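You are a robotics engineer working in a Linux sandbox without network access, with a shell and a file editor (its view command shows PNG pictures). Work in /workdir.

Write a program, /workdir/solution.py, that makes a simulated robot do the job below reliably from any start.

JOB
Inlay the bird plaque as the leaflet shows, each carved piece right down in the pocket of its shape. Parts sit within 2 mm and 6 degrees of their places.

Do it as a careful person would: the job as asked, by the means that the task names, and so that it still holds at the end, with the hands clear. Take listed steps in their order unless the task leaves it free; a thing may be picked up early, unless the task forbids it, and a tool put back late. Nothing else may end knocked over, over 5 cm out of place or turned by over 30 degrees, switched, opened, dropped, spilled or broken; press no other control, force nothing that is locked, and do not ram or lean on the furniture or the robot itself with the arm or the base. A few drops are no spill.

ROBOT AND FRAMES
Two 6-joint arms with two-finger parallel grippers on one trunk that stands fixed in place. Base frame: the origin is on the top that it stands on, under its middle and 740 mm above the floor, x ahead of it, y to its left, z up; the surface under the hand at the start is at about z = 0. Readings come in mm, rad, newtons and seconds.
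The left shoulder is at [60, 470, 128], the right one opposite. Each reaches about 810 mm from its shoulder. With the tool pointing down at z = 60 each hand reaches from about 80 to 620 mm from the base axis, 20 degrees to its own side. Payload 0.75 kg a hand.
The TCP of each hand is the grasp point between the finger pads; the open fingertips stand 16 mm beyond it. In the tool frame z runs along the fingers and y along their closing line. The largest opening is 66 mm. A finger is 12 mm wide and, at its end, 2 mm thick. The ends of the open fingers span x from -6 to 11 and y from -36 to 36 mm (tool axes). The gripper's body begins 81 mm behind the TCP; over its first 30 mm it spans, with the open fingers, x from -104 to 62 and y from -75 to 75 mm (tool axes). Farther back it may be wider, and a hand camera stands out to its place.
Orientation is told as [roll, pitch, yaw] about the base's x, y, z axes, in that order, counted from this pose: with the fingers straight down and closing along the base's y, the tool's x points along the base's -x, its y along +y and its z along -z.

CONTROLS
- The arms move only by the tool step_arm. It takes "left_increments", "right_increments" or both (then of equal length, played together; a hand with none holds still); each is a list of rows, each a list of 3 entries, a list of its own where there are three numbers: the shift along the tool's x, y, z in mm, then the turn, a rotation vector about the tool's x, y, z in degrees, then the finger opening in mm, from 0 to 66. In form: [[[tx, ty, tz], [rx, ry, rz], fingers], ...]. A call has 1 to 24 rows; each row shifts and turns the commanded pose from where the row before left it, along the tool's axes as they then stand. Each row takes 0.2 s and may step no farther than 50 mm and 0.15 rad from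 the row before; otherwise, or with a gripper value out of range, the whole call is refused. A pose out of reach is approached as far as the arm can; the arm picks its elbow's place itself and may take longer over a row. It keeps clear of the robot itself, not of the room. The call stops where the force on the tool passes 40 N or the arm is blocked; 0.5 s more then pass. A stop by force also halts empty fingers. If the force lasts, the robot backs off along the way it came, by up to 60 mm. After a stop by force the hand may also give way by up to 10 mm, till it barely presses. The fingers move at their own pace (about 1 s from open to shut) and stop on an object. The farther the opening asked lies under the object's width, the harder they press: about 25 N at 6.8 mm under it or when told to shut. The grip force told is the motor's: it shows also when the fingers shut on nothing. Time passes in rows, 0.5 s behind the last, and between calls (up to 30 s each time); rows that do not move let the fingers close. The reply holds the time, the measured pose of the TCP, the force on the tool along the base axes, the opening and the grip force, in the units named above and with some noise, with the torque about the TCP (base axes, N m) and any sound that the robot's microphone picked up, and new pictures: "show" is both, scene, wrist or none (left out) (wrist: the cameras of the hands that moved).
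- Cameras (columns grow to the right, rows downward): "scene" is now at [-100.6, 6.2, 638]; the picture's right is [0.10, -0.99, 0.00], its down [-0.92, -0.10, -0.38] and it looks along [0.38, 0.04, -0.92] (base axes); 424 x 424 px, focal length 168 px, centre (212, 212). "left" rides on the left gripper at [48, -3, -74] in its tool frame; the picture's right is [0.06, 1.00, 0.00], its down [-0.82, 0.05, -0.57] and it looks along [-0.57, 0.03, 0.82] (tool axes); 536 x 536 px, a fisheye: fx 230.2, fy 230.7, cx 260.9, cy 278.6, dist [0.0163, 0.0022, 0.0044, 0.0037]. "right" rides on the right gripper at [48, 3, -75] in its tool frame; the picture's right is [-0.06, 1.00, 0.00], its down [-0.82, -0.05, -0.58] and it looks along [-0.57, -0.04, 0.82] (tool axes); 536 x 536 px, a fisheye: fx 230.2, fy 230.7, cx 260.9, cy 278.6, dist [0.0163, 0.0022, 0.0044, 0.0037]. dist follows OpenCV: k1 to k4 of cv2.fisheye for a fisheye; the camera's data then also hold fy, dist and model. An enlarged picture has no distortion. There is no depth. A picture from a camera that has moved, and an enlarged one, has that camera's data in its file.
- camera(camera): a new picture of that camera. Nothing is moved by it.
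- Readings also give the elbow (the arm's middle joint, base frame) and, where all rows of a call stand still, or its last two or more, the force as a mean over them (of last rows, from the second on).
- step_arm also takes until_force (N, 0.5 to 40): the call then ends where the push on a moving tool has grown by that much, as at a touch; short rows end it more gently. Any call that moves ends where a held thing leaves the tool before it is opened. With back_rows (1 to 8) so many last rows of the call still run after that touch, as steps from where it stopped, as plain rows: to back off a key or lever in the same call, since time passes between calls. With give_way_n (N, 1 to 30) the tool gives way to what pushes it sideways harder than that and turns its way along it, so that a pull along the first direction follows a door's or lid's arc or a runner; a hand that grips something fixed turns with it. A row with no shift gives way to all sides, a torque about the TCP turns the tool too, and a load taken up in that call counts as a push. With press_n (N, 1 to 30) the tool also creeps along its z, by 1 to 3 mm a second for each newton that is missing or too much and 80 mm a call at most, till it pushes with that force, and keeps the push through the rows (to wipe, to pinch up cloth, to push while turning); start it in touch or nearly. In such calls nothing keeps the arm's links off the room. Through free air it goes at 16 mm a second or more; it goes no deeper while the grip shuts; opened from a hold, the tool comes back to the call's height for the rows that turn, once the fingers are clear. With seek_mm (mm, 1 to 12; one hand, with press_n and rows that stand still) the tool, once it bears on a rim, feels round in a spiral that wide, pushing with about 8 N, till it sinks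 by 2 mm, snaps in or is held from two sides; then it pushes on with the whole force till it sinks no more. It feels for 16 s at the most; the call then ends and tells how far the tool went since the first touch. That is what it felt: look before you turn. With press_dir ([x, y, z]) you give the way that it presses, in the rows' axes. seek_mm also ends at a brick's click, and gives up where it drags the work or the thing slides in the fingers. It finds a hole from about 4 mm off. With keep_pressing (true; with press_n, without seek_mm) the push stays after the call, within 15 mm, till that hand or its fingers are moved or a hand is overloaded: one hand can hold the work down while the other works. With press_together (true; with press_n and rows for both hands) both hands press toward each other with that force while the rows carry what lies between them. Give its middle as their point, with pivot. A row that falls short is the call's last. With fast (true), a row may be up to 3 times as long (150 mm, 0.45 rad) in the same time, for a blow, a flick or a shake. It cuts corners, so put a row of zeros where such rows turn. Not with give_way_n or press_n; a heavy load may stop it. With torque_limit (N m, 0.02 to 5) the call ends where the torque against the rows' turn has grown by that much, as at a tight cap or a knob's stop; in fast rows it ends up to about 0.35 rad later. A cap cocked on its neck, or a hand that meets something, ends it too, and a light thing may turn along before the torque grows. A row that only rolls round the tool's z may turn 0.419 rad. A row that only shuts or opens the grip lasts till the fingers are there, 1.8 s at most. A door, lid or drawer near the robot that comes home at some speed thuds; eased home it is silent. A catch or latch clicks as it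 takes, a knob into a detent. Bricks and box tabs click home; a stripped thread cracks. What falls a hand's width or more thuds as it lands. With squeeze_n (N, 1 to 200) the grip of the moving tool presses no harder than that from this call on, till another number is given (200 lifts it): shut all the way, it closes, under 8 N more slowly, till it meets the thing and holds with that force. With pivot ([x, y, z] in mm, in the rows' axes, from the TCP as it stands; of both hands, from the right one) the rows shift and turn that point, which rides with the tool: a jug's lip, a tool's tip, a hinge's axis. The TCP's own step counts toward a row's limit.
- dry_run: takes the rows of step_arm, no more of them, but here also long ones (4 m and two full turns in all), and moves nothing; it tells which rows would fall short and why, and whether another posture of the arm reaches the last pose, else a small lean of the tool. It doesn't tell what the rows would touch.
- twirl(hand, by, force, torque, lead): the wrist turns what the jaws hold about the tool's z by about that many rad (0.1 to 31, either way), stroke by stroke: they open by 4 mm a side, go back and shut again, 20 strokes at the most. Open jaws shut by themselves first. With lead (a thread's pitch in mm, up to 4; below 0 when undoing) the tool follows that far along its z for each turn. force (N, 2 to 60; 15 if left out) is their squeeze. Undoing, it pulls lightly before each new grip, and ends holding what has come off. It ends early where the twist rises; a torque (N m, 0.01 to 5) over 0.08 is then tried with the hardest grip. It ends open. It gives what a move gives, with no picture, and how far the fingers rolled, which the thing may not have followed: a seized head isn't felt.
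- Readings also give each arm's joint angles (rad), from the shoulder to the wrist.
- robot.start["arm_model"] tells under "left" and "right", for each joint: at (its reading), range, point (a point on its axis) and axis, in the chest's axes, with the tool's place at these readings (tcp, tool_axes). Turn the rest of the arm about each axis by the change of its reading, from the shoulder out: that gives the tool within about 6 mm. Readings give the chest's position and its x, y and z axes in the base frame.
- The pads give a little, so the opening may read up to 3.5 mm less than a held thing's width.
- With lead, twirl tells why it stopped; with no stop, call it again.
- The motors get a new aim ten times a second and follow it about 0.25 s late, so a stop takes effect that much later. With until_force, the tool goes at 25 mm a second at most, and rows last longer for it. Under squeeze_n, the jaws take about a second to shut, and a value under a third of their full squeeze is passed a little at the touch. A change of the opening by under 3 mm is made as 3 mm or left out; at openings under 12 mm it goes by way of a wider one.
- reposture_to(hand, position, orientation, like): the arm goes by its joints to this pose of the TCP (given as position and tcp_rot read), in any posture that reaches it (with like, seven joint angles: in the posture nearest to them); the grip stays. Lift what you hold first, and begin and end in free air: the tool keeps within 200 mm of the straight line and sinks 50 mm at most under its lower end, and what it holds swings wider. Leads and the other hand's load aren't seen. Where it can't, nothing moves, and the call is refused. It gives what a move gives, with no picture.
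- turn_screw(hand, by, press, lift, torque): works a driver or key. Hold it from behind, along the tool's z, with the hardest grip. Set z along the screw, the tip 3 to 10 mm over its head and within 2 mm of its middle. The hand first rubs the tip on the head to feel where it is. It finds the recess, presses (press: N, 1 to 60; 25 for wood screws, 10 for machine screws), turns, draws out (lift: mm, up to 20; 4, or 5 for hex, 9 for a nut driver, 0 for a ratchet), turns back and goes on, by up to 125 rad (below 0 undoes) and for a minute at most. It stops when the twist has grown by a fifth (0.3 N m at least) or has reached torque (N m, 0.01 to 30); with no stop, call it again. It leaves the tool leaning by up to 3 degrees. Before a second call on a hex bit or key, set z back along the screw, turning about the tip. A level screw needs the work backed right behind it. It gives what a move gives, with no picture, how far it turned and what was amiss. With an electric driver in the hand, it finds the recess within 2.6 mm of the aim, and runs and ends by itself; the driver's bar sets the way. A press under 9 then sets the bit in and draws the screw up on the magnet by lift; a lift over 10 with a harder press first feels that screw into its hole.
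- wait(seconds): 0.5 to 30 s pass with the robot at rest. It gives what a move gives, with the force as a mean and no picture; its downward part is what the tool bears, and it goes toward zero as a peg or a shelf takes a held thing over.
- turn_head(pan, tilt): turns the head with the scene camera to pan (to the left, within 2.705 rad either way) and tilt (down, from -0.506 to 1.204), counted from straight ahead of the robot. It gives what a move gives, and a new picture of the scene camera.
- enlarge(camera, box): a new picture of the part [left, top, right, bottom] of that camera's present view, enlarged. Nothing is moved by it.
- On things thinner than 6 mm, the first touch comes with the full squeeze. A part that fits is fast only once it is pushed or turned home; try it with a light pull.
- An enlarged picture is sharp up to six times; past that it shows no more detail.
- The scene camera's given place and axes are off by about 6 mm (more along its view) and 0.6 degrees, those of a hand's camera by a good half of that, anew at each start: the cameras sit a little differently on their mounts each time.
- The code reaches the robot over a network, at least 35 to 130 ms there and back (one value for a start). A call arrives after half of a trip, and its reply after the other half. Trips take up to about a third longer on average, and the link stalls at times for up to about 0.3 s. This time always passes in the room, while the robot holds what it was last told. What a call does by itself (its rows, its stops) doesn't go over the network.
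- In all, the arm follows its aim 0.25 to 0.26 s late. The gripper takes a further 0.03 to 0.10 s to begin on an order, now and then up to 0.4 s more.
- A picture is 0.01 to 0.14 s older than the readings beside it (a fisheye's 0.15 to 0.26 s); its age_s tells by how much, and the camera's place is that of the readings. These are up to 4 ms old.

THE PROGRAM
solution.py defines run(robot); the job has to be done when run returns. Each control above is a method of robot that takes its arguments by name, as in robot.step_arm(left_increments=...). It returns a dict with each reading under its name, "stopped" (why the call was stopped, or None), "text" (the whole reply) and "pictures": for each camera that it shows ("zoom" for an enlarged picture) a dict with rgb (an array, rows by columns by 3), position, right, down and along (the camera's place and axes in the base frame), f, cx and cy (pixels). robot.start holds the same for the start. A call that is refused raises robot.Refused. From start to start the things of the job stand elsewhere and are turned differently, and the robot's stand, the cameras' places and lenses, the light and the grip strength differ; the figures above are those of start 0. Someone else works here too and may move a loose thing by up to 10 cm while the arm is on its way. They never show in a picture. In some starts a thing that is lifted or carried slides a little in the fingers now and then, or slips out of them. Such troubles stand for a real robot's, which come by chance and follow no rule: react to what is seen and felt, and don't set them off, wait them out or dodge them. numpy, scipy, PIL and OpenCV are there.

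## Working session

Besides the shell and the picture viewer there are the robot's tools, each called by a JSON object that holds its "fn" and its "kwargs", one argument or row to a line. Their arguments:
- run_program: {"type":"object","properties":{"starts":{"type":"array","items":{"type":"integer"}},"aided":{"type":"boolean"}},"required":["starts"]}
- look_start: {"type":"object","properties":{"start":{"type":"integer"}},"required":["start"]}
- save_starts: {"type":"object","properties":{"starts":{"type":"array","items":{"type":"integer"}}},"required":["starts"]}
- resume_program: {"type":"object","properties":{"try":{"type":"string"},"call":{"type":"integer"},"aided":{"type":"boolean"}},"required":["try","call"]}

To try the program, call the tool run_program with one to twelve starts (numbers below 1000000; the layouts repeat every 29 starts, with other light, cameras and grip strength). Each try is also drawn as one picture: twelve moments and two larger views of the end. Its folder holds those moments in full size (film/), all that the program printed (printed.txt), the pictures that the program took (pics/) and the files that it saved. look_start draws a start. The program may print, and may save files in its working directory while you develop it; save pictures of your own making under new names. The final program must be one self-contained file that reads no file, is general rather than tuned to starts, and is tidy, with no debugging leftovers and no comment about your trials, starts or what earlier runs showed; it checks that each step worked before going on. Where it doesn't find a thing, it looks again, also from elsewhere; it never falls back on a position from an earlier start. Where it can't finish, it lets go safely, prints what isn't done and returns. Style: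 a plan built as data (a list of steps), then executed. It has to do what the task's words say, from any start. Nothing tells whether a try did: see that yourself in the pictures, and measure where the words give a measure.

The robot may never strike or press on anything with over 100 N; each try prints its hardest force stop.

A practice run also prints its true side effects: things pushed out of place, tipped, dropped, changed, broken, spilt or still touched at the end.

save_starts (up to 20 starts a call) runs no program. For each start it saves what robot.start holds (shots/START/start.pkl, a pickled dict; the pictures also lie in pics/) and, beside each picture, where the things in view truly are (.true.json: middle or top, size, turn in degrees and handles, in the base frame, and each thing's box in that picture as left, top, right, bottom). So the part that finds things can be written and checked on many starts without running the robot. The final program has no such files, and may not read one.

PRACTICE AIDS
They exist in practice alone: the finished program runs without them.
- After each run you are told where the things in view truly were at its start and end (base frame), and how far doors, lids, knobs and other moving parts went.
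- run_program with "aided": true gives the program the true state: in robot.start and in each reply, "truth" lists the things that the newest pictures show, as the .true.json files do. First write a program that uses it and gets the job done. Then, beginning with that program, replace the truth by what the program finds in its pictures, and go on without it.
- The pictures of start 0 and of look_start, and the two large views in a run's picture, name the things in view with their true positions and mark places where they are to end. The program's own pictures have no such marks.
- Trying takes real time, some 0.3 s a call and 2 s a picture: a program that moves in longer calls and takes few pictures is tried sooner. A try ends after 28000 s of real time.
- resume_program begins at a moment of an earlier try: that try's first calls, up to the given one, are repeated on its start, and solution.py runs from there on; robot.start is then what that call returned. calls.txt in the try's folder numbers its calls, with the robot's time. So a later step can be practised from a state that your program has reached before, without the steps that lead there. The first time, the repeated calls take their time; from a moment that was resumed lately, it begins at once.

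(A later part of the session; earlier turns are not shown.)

```bash
cd /workdir && cat src/c_vision*
```

```text
# ----------------------------------------------------------------------------- seeing

CHROMA = (2.5, 1.5, 1.0)
CONVINCING = 0.82


class View:
    """A picture with its camera: a pinhole, or a fisheye when it has distortion terms."""

    def __init__(self, picture):
        self.rgb = picture["rgb"]
        self.size = self.rgb.shape[0]
        left, _, right = np.linalg.svd(np.column_stack([picture[k] for k in ("right", "down", "along")]))
        self.pose = pose(picture["position"])
        self.pose[:3, :3] = left @ right
        self.focal = np.array([picture["f"], picture.get("fy", picture["f"])], float)
        self.centre = np.array([picture["cx"], picture["cy"]]) - 0.5
        self.dist = picture.get("dist")

    def _stretch(self, angle):
        return 1 + angle ** 2 * np.polyval(self.dist[::-1], angle ** 2)

    def project(self, points):
        """Pixels of points given in the camera's frame."""
        if self.dist is None:
            return points[..., :2] / np.maximum(points[..., 2:], 1e-3) * self.focal + self.centre
        spread = np.hypot(points[..., 0], points[..., 1]) + 1e-9
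        angle = np.arctan2(spread, points[..., 2])
        return points[..., :2] * (angle * self._stretch(angle) / spread)[..., None] * self.focal + self.centre

    def normals(self, edges):
        """Unit steps in the picture to the left of the edges."""
        tangents = unit(self.project(edges.points + 0.05 * edges.directions) - self.project(edges.points))
        return tangents[:, ::-1] * (1, -1)

    def box(self, point, half):
        """The square of pixels that takes in this many mm round a point in the camera's frame."""
        depth = point[2] if self.dist is None else norm(point)
        reach = int(np.clip(half * self.focal[0] / depth, self.size / 12 + 1, self.size / 3))
        column, row = np.clip(self.project(point), reach, self.size - reach).astype(int).tolist()
        return [column - reach, row - reach, column + reach, row + reach]

    def shows(self, pixels, margin=3):
        inside = ((pixels > margin) & (pixels < self.size - 1 - margin)).all(-1)
        if self.dist is not None:
            inside &= norm(pixels - self.centre, axis=-1) < 0.49 * self.size - margin
        return inside

    def smooth(self):
        return cv2.GaussianBlur(self.rgb.astype(np.float32), (0, 0), 0.6 if self.dist is not None else 0.9)

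    def sample(self, pixels):
        return np.stack([map_coordinates(self.smooth[..., k], [pixels[..., 1], pixels[..., 0]],
                                         order=1, mode="nearest") for k in range(3)], -1)


@dataclass
class Fit:
    """A model's pose in the camera's frame, and how well the picture bears it out."""
    pose: np.ndarray
    support: float
    count: int


def measure_edges(view, edges, reach):
    """Looks across each edge (camera frame) for a step in the picture, up to reach pixels away.

    Gives their normals in the picture, the pixels of the best steps and the weight that each deserves.
    """
    pixels = view.project(edges.points)
    normals = view.normals(edges)
    tangents = normals[:, ::-1] * (-1, 1)
    step = 0.5 if reach < 8 else 1.0
    offsets = np.arange(-reach - step, reach + 1.5 * step, step)
    lines = pixels[:, None] + offsets[:, None] * normals[:, None]
    colours = sum(view.sample(lines + side * tangents[:, None]) for side in (-1, 0, 1)) / 3
    slope = np.gradient(colours, step, axis=1)
    level = colours.mean(1) + 25
    signed = (slope * (edges.rise * level.mean(1, keepdims=True) / level)[:, None]).sum(2)
    strength = np.where(edges.rise.any(1)[:, None], signed, norm(slope, axis=2))
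    before, here, after = strength[:, :-2], strength[:, 1:-1], strength[:, 2:]
    contrast = here / (colours[:, 1:-1].mean(2) + 25)
    merit = np.where((here >= before) & (here > after), np.sqrt(np.maximum(contrast, 0)), 0)
    best = (merit * np.exp(-0.7 * (offsets[1:-1] / reach) ** 2)).argmax(1)
    before, here, after, merit = (a[np.arange(len(best)), best] for a in (before, here, after, merit))
    shift = offsets[1:-1][best] + step * 0.5 * (before - after) / np.minimum(before - 2 * here + after, -1e-6)
    weights = np.clip((merit ** 2 - 0.015) / 0.035, 0, 1)
    return normals, pixels + np.clip(shift, -reach - 1, reach + 1)[:, None] * normals, weights


def shown_edges(view, model, frame, hidden):
    """The model's edges (camera frame) that are in view, and the share of a vote that each point has."""
    edges = model.edges(inv(frame)[:3, 3]).moved(frame)
    edges = edges[view.shows(view.project(edges.points)) & (edges.points[:, 2] > 5)]
    if hidden is not None:
        edges = edges[~hidden(edges.points)]
    if len(edges) < 12:
        return edges[:0], np.zeros(0)
    gaps = norm(np.diff(view.project(edges.points), axis=0), axis=1)
    return edges, np.clip(np.minimum(np.append(gaps, gaps[-1]), np.append(gaps[0], gaps)) / 3, 0, 1)


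def judge(view, model, frame, hidden=None):
    """How many of the model's edges are the clearest ones near their places in the view."""
    edges, votes = shown_edges(view, model, frame, hidden)
    if not len(edges):
        return Fit(frame, 0.0, 0)
    _, targets, weights = measure_edges(view, edges, 4.0)
    agreeing = votes[(norm(targets - view.project(edges.points), axis=1) < 1.1) & (weights > 0.15)].sum()
    return Fit(frame, agreeing / votes.sum(), int(agreeing))


def fit_edges(view, model, start, reaches, trust, hidden=None):
    """Moves a model from its start pose (camera frame) until its edges lie on those in the view.

    reaches: how far to search in each round, in mm at the model.
    trust: how far the start may be off, in shift and in turn, or for each of the model's six axes.
    hidden: tells which points (camera frame) something else covers.
    """
    stiffness = np.diag(1 / np.square(np.repeat(trust, 6 // len(trust))))
    noise = 0.375 if view.dist is not None else 0.675
    centre = pose(model.middle)
    current = start @ centre
    for reach in reaches:
        edges, votes = shown_edges(view, model, current @ inv(centre), hidden)
        if not len(edges):
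            break
        pixels = max(reach * view.focal[0] / norm(current[:3, 3]), 2.0)
        normals, targets, weights = measure_edges(view, edges, pixels)
        points = carry(inv(current), edges.points)
        for softness in (0.6, 0.4, 0.25, 0.2):
            placed = carry(current, points)
            here = view.project(placed)
            errors = ((here - targets) * normals).sum(1)
            slide = np.column_stack([((view.project(placed + 0.01 * axis) - here) * normals).sum(1) / 0.01
                                     for axis in current[:3, :3].T])
            jacobian = np.hstack([slide, np.cross(points, slide)])
            scale = max(softness * pixels, noise)
            weight = votes * weights / (1 + (errors / scale) ** 2) ** 2 / (3 * scale ** 2)
            away = inv(start @ centre) @ current
            hessian = stiffness + jacobian.T @ (jacobian * weight[:, None])
            gradient = stiffness @ np.concatenate([away[:3, 3], turn_of(away)]) + jacobian.T @ (weight * errors)
            change = -np.linalg.solve(hessian, gradient)
            current = current @ pose(change[:3], change[3:])
    return judge(view, model, current @ inv(centre), hidden)


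def best_fit(view, model, starts, reaches, trust, hidden=None, enough=1.0):
    """The best of the fits from these starts (base frame). It ends at one with enough support."""
    best = None
    for start in starts:
        fit = fit_edges(view, model, inv(view.pose) @ start, reaches, trust, hidden)
        if best is None or fit.support > best.support + 0.01:
            best = fit
        if best.support > enough:
            break
    return best


def improve(view, model, fit, reaches, trust, hidden):
    """A fit that does not convince is tried again from all round it."""
    if fit.support > CONVINCING:
        return fit
    steps = [pose(sign * reaches[0] * axis) for axis in np.eye(3) for sign in (1, -1)]
    steps += [pose(model.middle, step[:3, 3] / model.radius) @ pose(-model.middle) for step in steps]
    other = best_fit(view, model, [view.pose @ fit.pose @ step for step in steps], reaches, trust, hidden, CONVINCING)
    return other if other.support > fit.support + 0.03 else fit


class Overhead:
    """A square of a level plane as a view shows it, redrawn as seen from straight above."""

    def __init__(self, view, centre, half, cell, hidden=None):
        self.eye, self.cell = view.pose[:3, 3], cell
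        count = 2 * int(half / cell) + 1
        self.corner = np.array(centre, float) - cell * (count // 2) * np.array([1, 1, 0])
        cells = np.stack(np.meshgrid(np.arange(count), np.arange(count)), -1).reshape(-1, 2)
        points = carry(inv(view.pose), self.place(cells))
        pixels = view.project(points)
        seen = view.shows(pixels) & (points[:, 2] > 0)
        if hidden is not None:
            seen &= ~hidden(points)
        self.seen = seen.reshape(count, count)
        blur = 0.4 * cell * view.focal[0] / norm(self.eye - centre)
        picture = cv2.GaussianBlur(view.rgb.astype(np.float32), (0, 0), max(blur, 0.3))
        picture = cv2.remap(picture, pixels.reshape(count, count, 2).astype(np.float32), None, cv2.INTER_LINEAR)
        red, green, blue = np.log(5 + picture).transpose(2, 0, 1)
        self.colour = np.dstack([red - green, blue - green, green])

    def place(self, cells):
        return self.corner + at_height(np.atleast_2d(cells) * self.cell, 0)

    def ridges(self):
        """For each of eight directions, how clear an edge runs that way at each cell."""
        weighted = self.colour * np.float32(CHROMA)
        along_x, along_y = (cv2.Sobel(weighted, -1, *order) / 8 for order in ((1, 0), (0, 1)))
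        inner = cv2.erode(self.seen.astype(np.uint8), np.ones((3, 3), np.uint8)) > 0
        maps = []
        for angle in np.arange(8) * np.pi / 8:
            across = norm(along_y * np.cos(angle) - along_x * np.sin(angle), axis=2)
            along = norm(along_x * np.cos(angle) + along_y * np.sin(angle), axis=2)
            clear = np.maximum(across - along, 0)
            clear = clear / (clear + 0.04)
            clear[~inner] = clear[inner].mean() if inner.any() else 0
            maps.append(cv2.GaussianBlur(clear.astype(np.float32), (0, 0), 0.9))
        return np.array(maps)

    def silhouette(self, model, frame, margin=0.0):
        """The cells that a piece at this pose covers, with a margin round it."""
        outline = convex(sight_at(carry(frame, model.hull), self.eye, self.corner[2]))
        cells = np.round((outline - self.corner[:2]) / self.cell).astype(np.int32)
        cover = cv2.fillConvexPoly(np.zeros(self.seen.shape, np.uint8), cells, 1)
        return cv2.dilate(cover, np.ones((2 * round(margin / self.cell) + 1,) * 2, np.uint8)) > 0

    def likeness(self, tint):
        """From 0 to 1: how near each cell's hue is to this one. Most of the square has to show wood."""
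        hue = self.colour[..., :2]
        wood = np.median(hue[self.seen], 0) if self.seen.any() else 0
        return self.seen * np.exp(-(norm(hue - wood - tint, axis=2) / (0.45 * norm(tint) + 0.02)) ** 2)

    def spots(self, likeness, radius, count):
        """The middles of the clearest patches of about this size."""
        blurred = cv2.GaussianBlur(likeness, (0, 0), 0.4 * radius / self.cell)
        peaks = np.argwhere((blurred == maximum_filter(blurred, int(radius / self.cell) | 1)) & (blurred > 0.15))
        return self.place(peaks[np.argsort(-blurred[tuple(peaks.T)])[:count], ::-1])

    def overlap(self, likeness, model, frame):
        """From 0 to 1: how well a piece at this pose fills a patch without the patch going on round it."""
        within, wider = self.silhouette(model, frame), self.silhouette(model, frame, 6)
        return likeness[within].sum() / (1 + within.sum() + likeness[wider & ~within].sum())

    def match(self, model, centre, span, yaws, scales=(1,)):
        """The model's best upright pose at each yaw near the centre, best first, as (score, pose)."""
        reach = int(span / self.cell)
        pad = reach + int(1.5 * model.radius / self.cell) + 20
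        windows = sliding_window_view(np.pad(self.ridges, ((0, 0), (pad, pad), (pad, pad))),
                                      (2 * reach + 1, 2 * reach + 1), (1, 2))
        middle = np.round((centre[:2] - self.corner[:2]) / self.cell)
        top = self.place(middle)[0]
        results = []
        for yaw in yaws:
            frame = flat_pose(*top[:2], top[2] - model.height, yaw)
            edges = model.edges(carry(inv(frame), self.eye)).moved(frame)
            edges = edges[::max(1, len(edges) // 150)]
            flat = sight_at(edges.points, self.eye, top[2]) - top
            heading = sight_at(edges.points + edges.directions, self.eye, top[2]) - top - flat
            way = np.round(np.arctan2(heading[:, 1], heading[:, 0]) * 8 / np.pi).astype(int) % 8
            best = (-1,)
            for scale in scales:
                cells = np.round(middle + scale * flat[:, :2] / self.cell).astype(int) + pad - reach
                cells = np.clip(cells, 0, windows.shape[1] - 1)
                scores = windows[way, cells[:, 1], cells[:, 0]].mean(0)
                if scores.max() > best[0]:
                    shift = np.array(np.unravel_index(scores.argmax(), scores.shape))[::-1] - reach
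                    best = scores.max(), self.eye + (self.place(middle + shift)[0] - self.eye) / scale
            results.append((best[0], flat_pose(*best[1][:2], best[1][2] - model.height, yaw)))
        return sorted(results, key=lambda result: -result[0])


def distinct(matches, count):
    """The poses of the best matches whose yaws differ clearly."""
    kept = []
    for score, frame in matches:
        if score >= 0.75 * matches[0][0] and all(abs(wrap(yaw_of(frame) - yaw_of(k))) > 25 * DEG for k in kept):
            kept.append(frame)
    return kept[:count]
```

```bash
cd /workdir && cat src/d_arms* src/e_table*
```

```text
# ----------------------------------------------------------------------------- the arms

SIDES = {"left": 1, "right": -1}
TOOL_DOWN = pose(turn=(0, np.pi, 0))
SHOULDER = np.array([60.0, 470.0, 128.0])
UPPER_ARM, FOREARM, WRIST = 305.94, 300.0, 200.0
REACH = 598.0
WIDEST = 66.0
# How far each joint's aim has to lead, at the least, before friction lets the joint follow.
SLACK = np.array([0.0035, 0.010, 0.008, 0.002, 0.0025, 0.005])
USUAL_OFFSETS = np.array([0.015, 0.01, 0.01, 0.04, 0.04, 0.04, 10, 10])


def shoulder_of(side):
    return SHOULDER * (1, SIDES[side], 1)


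def joints_of(side, tool):
    """Heading, lean of the upper arm, bend of the elbow, and the wrist's roll, pitch and twist."""
    wrist = tool[:3, 3] - WRIST * tool[:3, 2] - shoulder_of(side)
    span = min(norm(wrist), UPPER_ARM + FOREARM)
    heading = np.arctan2(wrist[1], wrist[0])
    rise = np.arctan2(norm(wrist[:2]), wrist[2])
    upper = rise - np.arccos(np.clip((UPPER_ARM ** 2 + span ** 2 - FOREARM ** 2) / (2 * UPPER_ARM * span), -1, 1))
    fore = rise + np.arccos(np.clip((FOREARM ** 2 + span ** 2 - UPPER_ARM ** 2) / (2 * FOREARM * span), -1, 1))
    hand = (pose(turn=(0, -fore, 0)) @ pose(turn=(0, 0, -heading)) @ tool)[:3, :3]
    return np.array([heading, upper, fore - upper, np.arctan2(hand[1, 2], hand[0, 2]),
                     np.arccos(np.clip(hand[2, 2], -1, 1)), np.arctan2(hand[2, 1], -hand[2, 0])])


def tool_of(side, joints):
    heading, upper, bend, roll, pitch, twist = joints
    return (pose(shoulder_of(side), (0, 0, heading)) @ pose(turn=(0, upper, 0))
            @ pose((0, 0, UPPER_ARM), (0, bend, 0)) @ pose((0, 0, FOREARM), (0, 0, roll))
            @ pose(turn=(0, pitch, 0)) @ pose((0, 0, WRIST), (0, 0, twist)))


def within_reach(side, tool):
    """The pose, drawn level toward the shoulder as far as the arm would otherwise fall short."""
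    wrist = tool[:3, 3] - WRIST * tool[:3, 2] - shoulder_of(side)
    excess = norm(wrist[:2]) - np.sqrt(max(REACH ** 2 - wrist[2] ** 2, 0))
    return pose(-max(excess, 0) * unit(wrist * (1, 1, 0))) @ tool


def corrected(side, reading, offsets):
    """Where the tool is at this reading, given the offsets of six joints and of the shoulder's x and y."""
    return pose((*offsets[6:], 0)) @ tool_of(side, joints_of(side, reading) + offsets[:6])


def reading_for(side, tool, offsets):
    """The reading at which the tool is at this pose, or as near to it as the arm reaches."""
    joints = joints_of(side, within_reach(side, pose((*-offsets[6:], 0)) @ tool))
    return within_reach(side, tool_of(side, joints - offsets[:6]))


def glide(start, end, stride):
    """Poses along a straight line, the start left out, that are small enough steps for a row."""
    turn = turn_of(inv(start) @ end)
    count = max(1, int(np.ceil(max(norm(end[:3, 3] - start[:3, 3]) / stride, norm(turn) / 0.12))))
    return [between(start, end, step / count) for step in range(1, count + 1)]


def swing(side, start, end, stride):
    """Poses from start to end that follow the joints, but neither sag nor bulge upward or forward."""
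    first, last = joints_of(side, start), joints_of(side, end)
    poses = [start]
    for share in np.linspace(0, 1, 13)[1:]:
        tool = tool_of(side, first + share * (last - first))
        tool[0, 3] = min(tool[0, 3], max(start[0, 3], end[0, 3], 350))
        tool[2, 3] = np.clip(tool[2, 3], min(start[2, 3], end[2, 3]), start[2, 3] + share * (end[2, 3] - start[2, 3]))
        poses.append(tool)
    lengths = np.cumsum([0] + [max(norm(a[:3, 3] - b[:3, 3]) / stride, norm(turn_of(inv(a) @ b)) / 0.12)
                               for a, b in zip(poses, poses[1:])])
    count = max(1, int(np.ceil(lengths[-1])))
    path = []
    for place in np.interp(np.arange(1, count + 1) / count * lengths[-1], lengths, np.arange(13)):
        index = min(int(place), 11)
        path.append(between(poses[index], poses[index + 1], place - index))
    return path


class Hand:
    """One arm: what it was last told, what it reads, and its camera.

    tool and aim are the reading and the command, both corrected by the arm's offsets.
    """

    def __init__(self, robot, side):
        self.robot, self.side = robot, side
        self.offsets, self.lead = np.zeros(8), np.zeros(6)
        self.note(robot.start)
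        self.command, self.opening = self.reading, WIDEST
        self.lens = View(robot.start["pictures"][side])
        self.camera = self.told_camera = inv(self.reading) @ self.lens.pose
        self.held = None
        self.parked = False
        self.knocks = 0

    @property
    def tool(self):
        return corrected(self.side, self.reading, self.offsets)

    @property
    def aim(self):
        return corrected(self.side, self.command, self.offsets)

    @property
    def eye(self):
        return (self.tool @ self.camera)[:3, 3]

    def note(self, reply):
        self.reply = reply #dbg
        self.reading = pose(reply[self.side + "_position"])
        self.reading[:3, :3] = (Rotation.from_euler("xyz", reply[self.side + "_tcp_rot"]).as_matrix()
                                @ TOOL_DOWN[:3, :3])
        self.width = reply[self.side + "_gripper_width"]

    def play(self, aims, opening=None):
        """Leads the tool through these poses, one to a row. Tells whether nothing stopped it."""
        if opening is not None:
            self.opening = float(np.clip(opening, 0, WIDEST))
        self.parked = False
        lead = joints_of(self.side, self.command) - joints_of(self.side, self.reading) - self.lead
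        commands = [reading_for(self.side, aim, self.offsets) for aim in aims]
        for first in range(0, len(commands), 24):
            path = [self.command] + commands[first:first + 24]
            steps = [inv(start) @ end for start, end in zip(path, path[1:])]
            rows = [[step[:3, 3].tolist(), (turn_of(step) / DEG).tolist(), self.opening] for step in steps]
            reply = self.robot.step_arm(**{self.side + "_increments": rows})
            self.note(reply)
            self.command = path[-1]
            if reply["stopped"] or "out of reach" in reply["text"]:
                print(f"The {self.side} hand fell short: {reply['stopped'] or 'out of reach'}.")
                self.knocks += any(word in (reply["stopped"] or "") for word in ("force", "blocked"))
                self.command, self.lead = self.reading, np.zeros(6)
                return False
            if norm(self.command[:3, 3] - self.reading[:3, 3]) > 35:
                print("STOP lag", self.side, np.round((self.aim - self.tool)[:3, 3])) #dbg
                return False
        self.lead = np.clip(joints_of(self.side, self.command) - joints_of(self.side, self.reading) - lead,
                            -SLACK, SLACK)
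        return True

    def travel(self, goal, height, opening=None):
        """Rises to the height, swings over the goal and comes down to it."""
        up, over = (raised(tool, max(0, height - tool[2, 3])) for tool in (self.aim, goal))
        path = glide(self.aim, up, 20) + swing(self.side, up, over, 35) + glide(over, goal, 20)
        return self.play(path + [goal], opening)

    def shift(self, height, opening=None):
        """Moves straight up by this much, or down."""
        goal = raised(self.aim, height)
        return self.play(glide(self.aim, goal, 10) + [goal], opening)

    def park(self):
        """Goes up and aside, out of the scene camera's view and the other hand's way. Tells whether it did."""
        sign = SIDES[self.side]
        goal = flat_pose(340, 330 * sign, 270, -0.4 * sign) @ TOOL_DOWN
        self.shift(max(0, 70 - self.tool[2, 3]))
        self.parked = any(self.travel(goal, height, WIDEST) for height in (100, 0, 200))
        return self.parked

    def nudge(self, goal, opening=None):
        """One correction of the reading toward the goal, with each joint's slack taken up."""
        need = joints_of(self.side, goal) - joints_of(self.side, self.tool)
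        slack = (np.sign(need) * SLACK - self.lead) * np.clip(np.abs(need) / 0.001 - 0.5, 0, 1)
        aim = tool_of(self.side, joints_of(self.side, self.aim) + 0.85 * need + slack)
        return self.play(glide(self.aim, aim, 8) + [aim], opening)

    def settle(self, goal, tolerance, tries=5, opening=None):
        """Brings the reading to the goal. Tells whether nothing stopped the arm or held it up."""
        for _ in range(tries):
            if not self.nudge(goal, opening) or self.aim[2, 3] < self.tool[2, 3] - 23:
                return False
            if apart(self.tool, goal) < tolerance:
                break
        return True

    def look(self, point=None, half=None):
        """A picture from this hand: the whole of it, or a square round a point in the base frame.

        The view's pose is the camera's as the fingertips have shown it to sit on the hand.
        """
        if point is None:
            picture = self.robot.camera(camera=self.side)["pictures"][self.side]
        else:
            box = self.lens.box(carry(inv(self.tool @ self.camera), point), half)
            picture = self.robot.enlarge(camera=self.side, box=box)["pictures"]["zoom"]
        view = View(picture)
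        view.pose = self.tool @ self.camera
        return view

    def covers(self, points):
        """Which points (camera frame) lie behind the fingers."""
        return Fingers(self.width).hides(carry(self.camera, points), self.camera[:3, 3])

    def calibrate_arm(self, sightings, frame):
        """Finds the offsets by which sightings, as (reading, pose in the tool's frame), show a thing at this pose."""
        def errors(offsets):
            offs = [inv(corrected(self.side, reading, offsets)) @ frame @ inv(seen) for reading, seen in sightings]
            return np.concatenate([np.append(off[:3, 3], turn_of(off) / (0.4 * DEG)) for off in offs]
                                  + [offsets / USUAL_OFFSETS])

        self.offsets = least_squares(errors, self.offsets, x_scale=USUAL_OFFSETS, loss="soft_l1").x
        print("offsets", self.side, (self.offsets[:6] / DEG).round(1), self.offsets[6:].round(1), errors(self.offsets)[:-8].round(1).tolist()) #dbg

    def calibrate_camera(self):
        """Finds how the camera sits on the hand from where it sees the fingertips. Tells whether it did."""
        fingers = Fingers(self.width)
        view = self.look(carry(self.tool, (3, 0, 10)), 50)
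        edges = fingers.edges(None).moved(inv(self.told_camera))
        outward = 4 * view.normals(edges) * np.sign(edges.rise[:, 1:2])
        shifts = np.array(list(itertools.product(range(-9, 10), range(-9, 10), np.arange(-15, 16, 2.5))))
        pixels = np.round(view.project(edges.points + shifts[:, None])[None] + [[outward], [-outward]]).astype(int)
        pixels = np.clip(pixels, 0, view.size - 1)
        beside, within = np.log(view.smooth[..., 0] + 10)[pixels[..., 1], pixels[..., 0]]
        best = shifts[np.clip(beside - within, 0, 0.4).mean(1).argmax()]
        fit = fit_edges(view, fingers, pose(best) @ inv(self.told_camera), (2, 1, 0.6), (3, 0.004))
        print("calibrate", self.side, round(fit.support, 2), np.round((inv(fit.pose) - self.told_camera)[:3, 3], 1)) #dbg
        if fit.support > 0.6:
            self.camera = inv(fit.pose)
        return fit.support > 0.6


# ----------------------------------------------------------------------------- what lies on the table

SURVEY_TILES = ((280, 290), (310, 20), (290, -260))
FAINT, SURE = 0.05, 0.2
UPRIGHT = (5, 5, 5, 0.01, 0.01, 0.2)
LEANING = (5, 5, 5, 0.06, 0.06, 0.2)


@dataclass(eq=False)
class Loose:
    """A piece that lies about: the way it rests and its pose in the base frame.

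    merit tells how sure the sighting is; it is 1 once a hand has seen the piece from close by.
    """
    model: Piece
    frame: np.ndarray
    merit: float = 1.0

    @property
    def kind(self):
        return self.model.kind


def yaws_of(model, step):
    return [0.0] if model.round else np.arange(0, 360, step) * DEG


def turns_of(model):
    """The turns that leave a piece as it was."""
    return [flat_pose(0, 0, 0, step * 15 * DEG) for step in range(24 if model.round else 1)]


def nearest_rest(kind, frame):
    """The way of lying flat that comes nearest to a piece's own pose, and the pose that goes with it."""
    model, turn = max(itertools.product((model for model in RESTS[kind] if not model.leaning), turns_of(PIECES[kind])),
                      key=lambda option: option[0].rest[2, :3] @ (frame @ option[1])[2, :3])
    return model, frame @ turn @ inv(model.rest)


def leans(frame, model):
    """Whether a piece at this pose plainly does not lie flat."""
    return not model.round and (abs(np.arcsin(frame[2, 1])) if model.on_side else tilt_of(frame)) > 12 * DEG


def levelled(frame, model, steepest=np.pi):
    """The level pose that leaves the model's middle where it is; a plain lean is kept, up to the steepest."""
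    share = min(1, steepest / tilt_of(frame)) if leans(frame, model) else 0
    centred = frame @ pose(model.middle)
    return between(flat_pose(*centred[:3, 3], yaw_of(frame)), centred, share) @ pose(-model.middle)


def slid(frame, eye, model, z):
    """The pose moved along the line of sight until the model's foot is at this height."""
    top = sight_at(carry(frame, [(0, 0, model.height)]), eye, z + model.height)[0]
    return flat_pose(*top[:2], z, yaw_of(frame))


def footprint(frame, model):
    return carry(frame, at_height(model.outline, 0))[:, :2]


class Table:
    """The plaque, the trays, the leaflet and the loose pieces as they were last seen.

    mistaken lists sightings that a hand went for in vain, and setbacks the tool's poses
    at which a grasp failed, each with the cost of trying it again.
    """

    def __init__(self, robot):
        self.robot = robot
        self.lens = View(robot.start["pictures"]["scene"])
        self.plaque = Plaque()
        self.frame = self.leaflet = None
        self.trays, self.loose = [], []
        self.mistaken, self.setbacks = [], []

    def look(self, point, half):
        box = self.lens.box(carry(inv(self.lens.pose), point), half)
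        return View(self.robot.enlarge(camera="scene", box=box)["pictures"]["zoom"])

    def survey(self, recheck):
        """Looks the table over with the scene camera; to recheck is to look at the inlaid pieces too."""
        views = [self.look((*tile, 20), 245) for tile in SURVEY_TILES]
        self.trays = [self.find_tray(views[index], SURVEY_TILES[index]) for index in (0, 2)]
        self.leaflet = self.find_leaflet(views[1])
        self.frame, self.loose = None, []
        self.find_plaque(views[1], SURVEY_TILES[1], UPRIGHT)
        if recheck and self.frame is not None:
            self.check_inlaid()
        self.find_pieces(list(zip(views, SURVEY_TILES)), UPRIGHT)

    def missing(self):
        """How many pieces of each kind the empty pockets need beyond those known to lie about."""
        needed = Counter(kind_of(pocket) for pocket in POCKETS if pocket not in self.plaque.filled)
        return needed - Counter(piece.kind for piece in self.loose)

    def lookalikes(self, kind):
        """The pose and the model of every known piece of this kind's colour."""
        return [(frame, model) for frame, model in self.pieces() if TINTS[model.kind] == TINTS[kind]]

    def is_new(self, piece):
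        middle = carry(piece.frame, [piece.model.middle])
        return all(depth_inside(footprint(*known), middle)[0] < -3 for known in self.lookalikes(piece.kind))

    def misses(self, kind, frame):
        """How often a hand has gone for such a piece at this place in vain."""
        return sum(miss.kind == kind and apart(miss.frame, frame, 0) < 15 for miss in self.mistaken)

    def retry_cost(self, tool):
        """What speaks against closing the fingers at this pose, after the grasps that failed like it."""
        return sum(cost for failed, cost in self.setbacks
                   if apart(tool, failed, 0) < 18 and abs(tool[:3, 1] @ failed[:3, 1]) > 0.96)

    def admit(self, sightings):
        """Takes the surest sightings that do not overlap, as many as there are pieces missing."""
        for piece in sorted(sightings, key=lambda piece: -piece.merit):
            if piece.merit > FAINT and self.missing()[piece.kind] and self.is_new(piece):
                self.loose.append(piece)
        print("survey", None if self.frame is None else (self.frame[:2, 3].round(), round(yaw_of(self.frame) / DEG)), [t[:2, 3].round() for t in self.trays], [(p.kind, RESTS[p.kind].index(p.model), p.frame[:3, 3].round().tolist(), round(float(p.merit), 2)) for p in self.loose], self.missing()) #dbg

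    def find_plaque(self, view, tile, trust, hidden=None):
        centre = np.array([*tile, PLAQUE_HEIGHT])
        overhead = Overhead(view, centre, 300, 3, hidden)
        matches = overhead.match(self.plaque, centre, 180, np.arange(0, 360, 3) * DEG)
        fit = best_fit(view, self.plaque, distinct(matches, 4), (6, 3, 1.5), trust, hidden)
        note("survey", view, self.plaque, fit, hidden) #dbg
        if fit.support > 0.55:
            self.frame = slid(view.pose @ fit.pose, view.pose[:3, 3], self.plaque, 0)

    def check_inlaid(self):
        """Marks as doubtful the pockets whose pieces no longer show where they were left."""
        view = self.look(carry(self.frame, Plaque.middle), 150)
        fit = best_fit(view, self.plaque, [self.frame], (6, 3, 1.5, 1), UPRIGHT)
        note("inlaid", view, self.plaque, fit) #dbg
        for pocket, frame in self.plaque.inlaid.items():
            shown = judge(view, PIECES[kind_of(pocket)], fit.pose @ frame, self.plaque.cover(pocket, fit.pose))
            print("  inlaid", pocket, round(shown.support, 2), shown.count) #dbg
            if shown.support < 0.6:
                self.plaque.doubtful.add(pocket)

    @staticmethod
    def find_tray(view, tile):
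        centre = np.array([*tile, Tray.height])
        return Overhead(view, centre, 300, 3).match(Tray(), centre, 150, np.arange(-30, 31, 2) * DEG)[0][1]

    @staticmethod
    def find_leaflet(view):
        """How far ahead the table is clear: up to where the wood gives way to the leaflet's paper."""
        overhead = Overhead(view, (400, 20, 0), 200, 2)
        pale = overhead.colour[..., 1] - overhead.colour[..., 0]
        paper = overhead.seen & (pale > np.median(pale[overhead.seen]) + 0.3)
        return overhead.place((np.append(paper.mean(0) > 0.5, True).argmax(), 0))[0, 0]

    def find_pieces(self, tiles, trust, hidden=None):
        """Finds the missing pieces in these (view, tile) pairs: first those that plainly stand upright."""
        planes = [(view, Overhead(view, (*tile, 23), 240, 1.25, hidden)) for view, tile in tiles]
        standing = list(self.sightings(planes, trust, hidden, upright=True))
        self.admit([piece for piece in standing if piece.merit > SURE])
        self.admit(standing + list(self.sightings(planes, trust, hidden, upright=False)))

    def sightings(self, planes, trust, hidden, upright):
        """Whatever has the colour and the shape of a missing piece, upright or toppled."""
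        for kind, (view, overhead) in itertools.product(self.missing(), planes):
            likeness = overhead.likeness(TINTS[kind])
            for frame, model in self.lookalikes(kind):
                likeness[overhead.silhouette(model, frame, 1)] = 0
            spots = overhead.spots(likeness, PIECES[kind].radius, 12)
            models = [model for model in RESTS[kind] if model.upright == upright]
            for spot, model in itertools.product(spots[spots[:, 0] < self.leaflet - 6], models):
                matches = overhead.match(model, spot, 0.5 * model.radius + 3, yaws_of(model, 10))
                fit = best_fit(view, model, distinct(matches, 2), (3, 1.5), LEANING if model.leaning else trust, hidden)
                overlap = overhead.overlap(likeness, model, view.pose @ fit.pose)
                if fit.support > 0.4 and overlap > 0.3:
                    frame = self.grounded(view.pose @ fit.pose, view.pose[:3, 3], model)
                    print('   cand', kind, frame[:3, 3].round(), '%.2f %.2f %.2f' % (fit.support, matches[0][0], overlap), RESTS[kind].index(model)) #dbg
                    merit = fit.support ** 2 * matches[0][0] * overlap
                    yield Loose(model, frame, merit / 2 ** self.misses(kind, frame))

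    def grounds(self):
        """What a piece can lie on, the highest first, as (outline, height)."""
        grounds = [(footprint(tray, Tray), TRAY_FLOOR) for tray in self.trays]
        if self.frame is not None:
            grounds.append((footprint(self.frame, Plaque), PLAQUE_HEIGHT))
            grounds += [(footprint(self.frame @ frame, PIECES[kind_of(pocket)]),
                         frame[2, 3] + PIECES[kind_of(pocket)].height) for pocket, frame in self.plaque.inlaid.items()]
        return sorted(grounds, key=lambda ground: -ground[1])

    def grounded(self, frame, eye, model):
        """A piece's pose, slid along the line of sight onto the highest ground where it may yet be found."""
        places = [slid(frame, eye, model, z) for _, z in self.grounds() + [(None, 0.0)]]
        return min(places, key=lambda place: (round(abs(self.ground(place[:3, 3]) - place[2, 3])),
                                              self.misses(model.kind, place)))

    def ground(self, point):
        """The height of whatever is under a point."""
        return next((z for outline, z in self.grounds() if depth_inside(outline, point[None, :2])[0] > 0), 0.0)

    def rested(self, frame, eye, model, but):
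        """A piece on its side shows its distance badly: its pose, slid along the line of sight onto bare ground."""
        middle = carry(frame, model.middle)
        ground = self.ground(middle)
        shift = sight_at(middle[None], eye, ground + model.middle[2])[0] - middle
        rim = along_sides(footprint(pose(shift) @ frame, model), 3)[0]
        bare = self.room(at_height(rim, ground + 1), but).min() > 0
        flat = model.on_side and not leans(frame, model)
        return pose(shift) @ frame if flat and bare and norm(shift) < 20 else frame

    def on_plaque(self, frame, margin=0):
        return depth_inside(footprint(self.frame, Plaque), frame[None, :2, 3])[0] > -margin

    def is_hollow(self, frame):
        """Whether a piece at this pose would be deeper in the plaque than a pocket is."""
        return self.on_plaque(frame, -8) and frame[2, 3] < PLAQUE_HEIGHT - POCKET_DEPTH - 3.5

    def is_inlaid(self, piece):
        return any(kind_of(pocket) == piece.kind and apart(self.frame @ frame, piece.frame, 0) < 13
                   for pocket, frame in self.plaque.inlaid.items())

    def pieces(self, but=None, doubtful=True):
        """The pose and the model of every piece, loose or in a pocket."""
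        sunk = {} if self.frame is None else self.plaque.filled if doubtful else self.plaque.inlaid
        return ([(self.frame @ frame, PIECES[kind_of(pocket)]) for pocket, frame in sunk.items()]
                + [(piece.frame, piece.model) for piece in self.loose if piece is not but])

    def room(self, points, but=None):
        """How far each point (base frame) is from whatever reaches up to its height."""
        room = np.full(len(points), 200.0)
        for frame, model in [(self.frame, self.plaque)] + self.pieces(but, doubtful=False):
            low = points[:, 2] < frame[2, 3] + model.height - 0.3
            if low.any():
                room[low] = np.minimum(room[low], -depth_inside(footprint(frame, model), points[low]))
        for tray in self.trays:
            to_rim = np.abs(depth_inside(footprint(tray, Tray), points) - 2.5) - 3
            room = np.where(points[:, 2] < Tray.height + 1, np.minimum(room, to_rim), room)
        return room
```

```bash
cd /workdir && cat src/f_planning* src/h_job*
```

```text
# ----------------------------------------------------------------------------- choosing hands and grips

TIP_HEIGHT = 7.0
TRAVEL_HEIGHT = 100.0
PICK_GAP, RELEASE_GAP = 16.0, 9.0
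ROLL = 52 * DEG
# Costs of a poor pinch, of a place where the hand was held up, and of one where the piece got away.
LAST_RESORT, BLOCKED, SLIPPED = 40.0, 25.0, 6.0
PAD = Fingers.TIP - (0, 0, 4)
HAND_CAMERA = (48, 0, -74)
HAND_CORNERS = np.array(list(itertools.product((-104, 62), (-75, 75), (-81, -111))) + [(68, 0, -62)], float)
# Balls that enclose the hand (x, y, z and radius), and the radii of the robot's post and of an arm's base.
HAND_BALLS = np.array([(0, 39, 10, 38), (0, -39, 10, 38), (0, 75, -85, 22), (0, -75, -85, 22), (-88, 0, -100, 28),
                       (0, 0, -130, 66), (0, 0, -WRIST, 48)], float)
POST, ARM_BASE = 28.0, 86.0


@dataclass(eq=False)
class Grip:
    """A way to hold a piece: the tool's pose in the piece's frame, and the width between the pads."""
    tool: np.ndarray
    width: float
    cost: float
    failures: int = 0


def pinches(outline):
    """Where two pads can close on an outline, as (firmness, heading, middle, width), the firmest first.

    The firmness is above zero where the pads meet it squarely and have room to spare.
    """
    rim = along_sides(outline, 0.25, 0)[0]
    found = []
    for heading in np.arange(0, 180, 2) * DEG:
        axes = pose(turn=(0, 0, heading))[:2, :2]
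        along, across = (rim @ axes).T
        for offset in range(-10, 11, 2):
            under = np.abs(along - offset) < 5.5
            if not under.any():
                continue
            high, low = across[under].max(), across[under].min()
            first, second = along[under & (across > high - 0.35)], along[under & (across < low + 0.35)]
            overlap = min(first.max(), second.max()) - max(first.min(), second.min())
            firmness = (overlap if high - low < WIDEST - 14 else min(overlap, 2)) - 2 - 0.3 * abs(offset)
            if high - low < WIDEST - 8:
                found.append((firmness, heading, axes @ (offset, (high + low) / 2), high - low))
    kept = []
    for pinch in sorted(found, key=lambda pinch: -pinch[0]):
        if all(abs(np.sin(pinch[1] - other[1])) > 0.3 for other in kept):
            kept.append(pinch)
    return kept


@functools.cache
def grips_of(model):
    """Each pinch, both ways round, with the hand upright or leaning about its closing line.

    A piece on its side is best taken by its faces, and an upturned one where it is narrow.
    Pinches other than the firmest are a last resort.
    """
    grips = []
    for rank, (firmness, heading, middle, width) in enumerate(pinches(model.outline)[:1 if model.round else None]):
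        cost = 6 * abs(np.sin(heading)) if model.on_side else 0.1 * width * (not model.upright) - 0.15 * firmness
        cost += LAST_RESORT * (rank > 2 or firmness <= 0)
        for turn, lean in itertools.product((0, np.pi), np.arange(-30, 31, 10) * DEG):
            z = max(TIP_HEIGHT + 5 * abs(np.sin(lean)), model.middle[2] - 8) + 4 * np.cos(lean)
            tool = flat_pose(*middle, z, heading + turn) @ TOOL_DOWN @ pose(turn=(0, lean, 0)) @ pose(-PAD)
            grips.append(Grip(tool, width, cost + (lean / ((20 if model.upright else 12) * DEG)) ** 2))
    return grips


def strain(table, side, tool, spare=1.0, headroom=22.0):
    """How awkward it is for an arm to come down to this pose; infinite where it must not.

    spare is the share of the usual margin that is kept for later corrections,
    and headroom how far the gripper's body has to stay above the fingertips.
    """
    corners = carry(tool, HAND_CORNERS)
    leaflet = (table.leaflet - 18 + 0.35 * corners[:, 2] - corners[:, 0]).min()
    balls = carry(tool, HAND_BALLS[:, :3])[:, :2] * (1, SIDES[side])
    to_robot = np.minimum(norm(np.maximum(balls, 0), axis=1) - POST, norm(balls - SHOULDER[:2], axis=1) - ARM_BASE)
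    to_robot = (to_robot - HAND_BALLS[:, 3]).min()
    if (min(leaflet, to_robot + 3) < 8 * spare or np.abs(corners[:, 1]).max() > 535 - 15 * spare
            or corners[:, 2].min() < carry(tool, Fingers.TIP)[2] + headroom + 7 * spare):
        return np.inf
    cost = np.exp(-leaflet / 15) + 4 * np.exp(-to_robot / 10)
    for stop, share in ((tool, spare), (raised(tool, max(25, TRAVEL_HEIGHT - tool[2, 3])), 0.3 * spare)):
        span = norm(stop[:3, 3] - WRIST * stop[:3, 2] - shoulder_of(side))
        heading, upper, _, roll, pitch, twist = joints_of(side, stop)
        elbow_out = SIDES[side] * UPPER_ARM * np.sin(upper) * np.sin(heading)
        if (span > REACH - 12 * share or upper < 0.05 * share - 0.25 or elbow_out > 30 - 10 * share
                or abs(roll) > 1.2 or not 0.3 < pitch < 2.17 - 0.1 * share or abs(twist) > 3.0 - 0.2 * share):
            return np.inf
        cost += np.exp((span - 586) / 20) + np.exp((elbow_out - 15) / 10) + 0.04 * twist ** 2 + 0.3 * roll ** 2
    return cost


def crowding(table, tool, width, gap, but=None):
    """A cost for fingers that would come near other things."""
    spots = [(x, side * (width / 2 + out), 15) for x in (-3.5, 3.4, 10.3) for side in (1, -1)
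             for out in (2, gap / 2 + 1, gap / 2 + 6)]
    return 0.25 * max(0.0, 5 - table.room(carry(tool, spots), but).min()) ** 2


def best_stop(table, side, model, frame, grip, gap, but=None, spare=1.0):
    """The least cost of holding a piece at this pose with this grip, and the piece's pose for it."""
    options = [(np.inf, frame)]
    for turn in turns_of(model):
        tool = frame @ turn @ grip.tool
        cost = strain(table, side, tool, spare)
        if cost < np.inf:
            options.append((cost + crowding(table, tool, grip.width, gap, but), frame @ turn))
    return min(options, key=lambda option: option[0])


def best_entry(table, side, model, goal, grip, but=None, spare=1.0):
    """The same over a pocket. There the camera has to see a round piece's wall, to tell whether it leans."""
    cost, frame = best_stop(table, side, model, goal, grip, RELEASE_GAP, but, spare)
    return cost + 12 * (model.round and norm(carry(grip.tool, HAND_CAMERA)[:2]) < 20), frame


def choose_grip(table, piece, goal, detour):
    """The hand and grip that take a loose piece and, unless the detour is cheaper, bring it to the goal.

    Gives the cost, the side, the grip and the piece's pose to take it at. For a piece that leans
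    further than the hand can, that is a less steep one: the closing fingers then right it.
    """
    model, tilt = piece.model, tilt_of(piece.frame)
    options = [(np.inf, None, None, None)]
    eased = [lean * DEG for lean in (30, 20, 10, 0) if lean * DEG < tilt - 5 * DEG]
    for side, grip, lean in itertools.product(SIDES, grips_of(model), [tilt] + eased):
        cost, frame = best_stop(table, side, model, levelled(piece.frame, model, lean), grip, PICK_GAP, piece)
        if cost < np.inf:
            onward = min(detour, best_entry(table, side, model, goal, grip, piece)[0]) if model.upright else detour
            cost += grip.cost + 2 * grip.failures + table.retry_cost(frame @ grip.tool) + (tilt - lean) / (2 * DEG)
            options.append((cost + onward, side, grip, frame))
    return min(options, key=lambda option: option[0])


def choose_relay(table, side, held, goal):
    """Free places on the table where this hand can stand the held piece for a better grip, the best first."""
    model, grip = held.model, held.grip
    spots = np.array(list(itertools.product(range(80, 221, 20), range(-160, 161, 20), [1.0])))
    room = table.room(spots) - model.radius
    stretch = np.max([norm(spots[:, :2] - shoulder_of(other)[:2], axis=1) for other in SIDES], 0)
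    spots = spots[np.argsort(np.exp(-room / 12) * 12 + np.exp((stretch - 560) / 20) + np.exp((110 - spots[:, 0]) / 20))]
    onward = [(other, next_grip, next_grip.cost + best_entry(table, other, model, goal, next_grip)[0])
              for other, next_grip in itertools.product(SIDES, grips_of(model))]
    onward = sorted((option for option in onward if option[2] < np.inf), key=lambda option: option[2])[:8]
    options = []
    for count, spot in enumerate(spots):
        for yaw in yaws_of(model, 15):
            cost, frame = best_stop(table, side, model, flat_pose(*spot[:2], 0, yaw), grip, RELEASE_GAP, spare=0.4)
            if cost < np.inf:
                later = [rest + best_stop(table, other, model, frame, next_grip, PICK_GAP)[0]
                         for other, next_grip, rest in onward]
                options.append((cost + min(later + [30]), frame))
        if any(cost < 3 + count for cost, _ in options):
            break
    return [frame for _, frame in sorted(options, key=lambda option: option[0])]


def choose_tumble(table, side, held):
    """Where to tip the held, toppled piece: from its side onto its base, or from upside down onto a side.

    Gives the piece's pose as it touches down on its edge, or None. It is to fall the way that the hand leans.
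    """
    model, grip = held.model, held.grip
    closing = np.arctan2(-grip.tool[0, 1], grip.tool[1, 1])
    rolls = []
    for yaw in [0] if model.on_side else [closing, closing + np.pi]:
        ahead, _, up = (pose(turn=(0, 0, -yaw)) @ grip.tool)[:3, 2]
        rolls.append(pose(turn=(ROLL, 0, 0)) @ pose(turn=(0, np.arctan2(ahead, -up), 0)) @ pose(turn=(0, 0, -yaw)))
    tips = [(x, sign * (grip.width / 2 + 2), Fingers.TIP[2]) for x in (-1.6, 8.5) for sign in (1, -1)]
    lowest = np.vstack([model.hull, carry(grip.tool, tips)])
    flanks = [(x, y, z) for x in range(-104, 63, 15) for y in (75, 0, -75) for z in (-81, -110)]
    spots = np.array(list(itertools.product(range(90, 421, 30), range(-120, 361, 30)))) * (1, SIDES[side])
    spots = at_height(spots, [table.ground(spot) for spot in spots])
    spots = spots[spots[:, 2] < PLAQUE_HEIGHT]
    cramp = 12 * np.exp((model.radius + 15 - table.room(spots + (0, 0, 1))) / 12)
    cramp += np.exp((110 - spots[:, 0]) / 20) + np.exp((280 - norm(spots - shoulder_of(side), axis=1)) / 15)
    cramp += [strain(table, side, pose(spot + (0, 0, 25)) @ TOOL_DOWN, 3.0) for spot in spots]
    least, best = 60, None
    for index, roll, yaw in itertools.product(np.argsort(cramp), rolls, np.arange(0, 360, 15) * DEG):
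        if cramp[index] + 1 > least:
            break
        frame = flat_pose(*spots[index], yaw) @ roll
        frame = raised(frame, spots[index, 2] - carry(frame, lowest)[:, 2].min())
        tool = frame @ grip.tool
        cost = cramp[index] + strain(table, side, tool, headroom=-30) + np.exp((WRIST * tool[0, 2] - tool[0, 3]) / 40)
        if cost < least:
            body = carry(tool, flanks) - (0, 0, 8)
            cost += 20 * np.exp(-table.room(np.vstack([body, body - 30 * tool[:3, 2] * (1, 1, 0)])).min() / 8)
            cost += 0.3 * strain(table, side, pose(-40 * unit(tool[:3, 2] * (1, 1, 0))) @ tool, headroom=-30)
            if cost < least and body[:, 2].min() > 0:
                least, best = cost, frame
    print("  tumble cost", round(least, 1)) #dbg
    return best


# ----------------------------------------------------------------------------- the job

# Where each hand looks from, in turn, for what the scene camera has missed.
LOOKOUTS = {"left": ((280, 300), (250, 60), (180, 200)), "right": ((280, -280), (250, -40), (180, -180))}


class Job:
    """The two hands, what is known of the table, and the steps of the plan.

    Each step makes one try and tells whether it is done; it raises Trouble where
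    things are not as they were seen.
    """

    def __init__(self, robot):
        self.hands = {side: Hand(robot, side) for side in SIDES}
        self.table = Table(robot)
        self.plaque = self.table.plaque
        self.relays = Counter()
        self.surveyed = False

    def prepare(self, side):
        """Learns how far off this hand's readings are."""
        hand = self.hands[side]
        self.find_plaque()
        self.clear_hands(but=hand)
        hand.park()
        calibrate(hand, self.table)
        return True

    def find_plaque(self):
        if self.table.frame is None:
            self.look_from_elsewhere(None)
        require(self.table.frame is not None, "the plaque is not to be seen")

    def look_over(self, recheck=False):
        self.clear_hands()
        self.table.survey(recheck)
        self.surveyed = True
        return self.table.frame is not None

    def inlay(self, pocket):
        """Brings a piece into this pocket, or as near to that as one grip can."""
        if pocket in self.plaque.inlaid:
            return True
        kind = kind_of(pocket)
        require(pocket != "wing" or "body" in self.plaque.inlaid, "the body is not inlaid")
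        self.find_plaque()
        if not self.candidates(kind) and pocket not in self.plaque.filled:
            self.look_from_elsewhere(kind)
        goal = self.table.frame @ self.plaque.place_of(pocket)
        piece = self.inspect(pocket, goal) if pocket in self.plaque.filled else self.select(pocket, goal)
        if pocket not in self.plaque.inlaid:
            self.plaque.empty(pocket)
            self.deliver(self.fetch(piece, pocket, goal), pocket, goal)
        return pocket in self.plaque.inlaid

    def clear_hand(self, hand):
        """Puts down what the hand still holds, and parks it. Tells whether it is out of the way."""
        if hand.held and hand.width > 8:
            self.put_back(hand)
        hand.held = None
        return hand.parked or hand.park()

    def clear_hands(self, but=None):
        for hand in self.hands.values():
            require(hand is but or self.clear_hand(hand), f"the {hand.side} hand cannot get out of the way")

    def put_back(self, hand):
        """Stands the held piece where it came from, or on the table if that was on the plaque."""
        held = hand.held
        try:
            aside = self.table.on_plaque(held.origin) and choose_relay(self.table, hand.side, held, held.origin)
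            set_down(hand, self.table, aside[0] if aside else held.origin)
        except Trouble:
            let_go(hand)

    def candidates(self, kind):
        return [piece for piece in self.table.loose if piece.kind == kind]

    def look_from_elsewhere(self, kind):
        """Searches with the hands' cameras for the plaque, or for a piece of this kind."""
        table = self.table
        for side, places in LOOKOUTS.items():
            hand = self.hands[side]
            self.clear_hands(but=hand)
            for x, y in places:
                require(hand.travel(flat_pose(x, y, 190, 0) @ TOOL_DOWN, 190, WIDEST), "the hand was stopped")
                view, tile = hand.look(), (x + 20, y)
                if table.frame is None:
                    table.find_plaque(view, tile, LEANING, hand.covers)
                if table.frame is not None:
                    table.find_pieces([(view, tile)], LEANING, hand.covers)
                    if kind is None or self.candidates(kind):
                        return

    def detour(self, pocket):
        """What it costs to stand a piece down on its way; this rises each time that it is done."""
        return 8 * 3 ** self.relays[pocket]

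    def select(self, pocket, goal):
        """The loose piece to take next: one in the pocket's way, or else the handiest of its kind."""
        kind = kind_of(pocket)
        for piece in self.table.loose:
            gap = -depth_inside(footprint(goal, PIECES[kind]), footprint(piece.frame, piece.model)).max()
            if gap < 4 and self.table.on_plaque(piece.frame):
                return piece
        pieces = self.candidates(kind)
        require(pieces, f"no {kind} is to be seen")
        surest = max(piece.merit for piece in pieces)
        return min((piece for piece in pieces if piece.merit > min(0.3, 0.6 * surest)),
                   key=lambda piece: choose_grip(self.table, piece, goal, self.detour(pocket))[0]
                   - 5 * self.table.on_plaque(piece.frame))

    def choose(self, piece, pocket, goal):
        """A hand for this piece, with the other out of its way, the grip and the pose to take it at."""
        cost, side, grip, frame = choose_grip(self.table, piece, goal, self.detour(pocket))
        if cost > 150 + self.detour(pocket):
            if piece.merit < 1:
                self.table.mistaken.append(piece)
            raise Trouble(f"the {piece.kind} is out of reach")
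        print(" grip", side, round(cost, 1), round((np.pi - tilt_of(grip.tool)) / DEG), "width", round(grip.width), "at", frame[:3, 3].round(), piece.kind, RESTS[piece.kind].index(piece.model)) #dbg
        self.clear_hands(but=self.hands[side])
        return self.hands[side], grip, frame

    def inspect(self, pocket, goal):
        """Takes a fresh look at a doubtful pocket. Gives the piece that should be there."""
        piece = Loose(PIECES[kind_of(pocket)], goal)
        hand, grip, frame = self.choose(piece, pocket, goal)
        require(hand.travel(raised(frame @ grip.tool, HOVER), TRAVEL_HEIGHT, WIDEST), "the hand was stopped")
        seen = sight_plaque(hand, self.plaque, self.table.frame)
        near = seen @ inv(self.table.frame) @ frame @ raised(grip.tool, 28)
        require(hand.settle(near, 3.0, 3), "the hand was stopped")
        check_seated(hand, self.plaque, pocket, seen)
        return piece

    def fetch(self, piece, pocket, goal):
        """Takes the piece. Gives the hand that has it."""
        for _ in range(4):
            hand, grip, frame = self.choose(piece, pocket, goal)
            pick(hand, self.table, piece, grip, frame)
            if hand.held:
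                return hand
        raise Trouble(f"it is not clear how the {piece.kind} lies")

    def deliver(self, hand, pocket, goal):
        """Puts the held piece into the pocket; or tips it over, or stands it where it can be gripped better."""
        held = hand.held
        cost, frame = best_entry(self.table, hand.side, held.model, goal, held.grip, spare=0.4)
        tipping = None if held.model.upright else choose_tumble(self.table, hand.side, held)
        if tipping is not None:
            print(" tumble", tipping[:3, 3].round()) #dbg
            held.planned.failures += not held.model.on_side
            tumble(hand, self.table, tipping)
        elif held.model is PIECES[kind_of(pocket)] and cost < self.detour(pocket) + 4:
            seen = insert(hand, self.table, frame)
            let_go(hand)
            self.plaque.filled[pocket] = self.plaque.place_of(pocket)
            self.plaque.doubtful.add(pocket)
            check_seated(hand, self.plaque, pocket, seen)
        else:
            aside = choose_relay(self.table, hand.side, held, goal)
            if not aside:
                held.planned.failures += 3
                raise Trouble(f"there is no place to stand the {held.kind}")
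            self.relays[pocket] += 1
            print(" relay", aside[0][:3, 3].round()) #dbg
            set_down(hand, self.table, aside[0])


# Each step: what to do, to which pocket, and how often to try. The pockets are taken in the leaflet's
# order; then the plaque is looked over, and whatever is not in order is done again.
INLAYS = [(Job.inlay, (pocket,), 24) for pocket in POCKETS]
PLAN = [(Job.prepare, (side,), 2) for side in SIDES] + INLAYS + [(Job.look_over, (True,), 2)] + INLAYS


def run(robot):
    job = Job(robot)
    for action, arguments, tries in PLAN:
        print("=====", *arguments) #dbg
        for _ in range(tries):
            if sum(hand.knocks for hand in job.hands.values()) > 5:
                break
            try:
                if not job.surveyed:
                    job.look_over()
                if action(job, *arguments):
                    break
            except (Trouble, robot.Refused) as trouble:
                print(f"Looking again: {trouble}.")
                job.surveyed = False
    for hand in job.hands.values():
        with contextlib.suppress(robot.Refused):
            job.clear_hand(hand)
    missing = [pocket for pocket in POCKETS if pocket not in job.plaque.inlaid]
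    print("Not done: " + ", ".join(missing) if missing else "Done: every piece is inlaid.")
```

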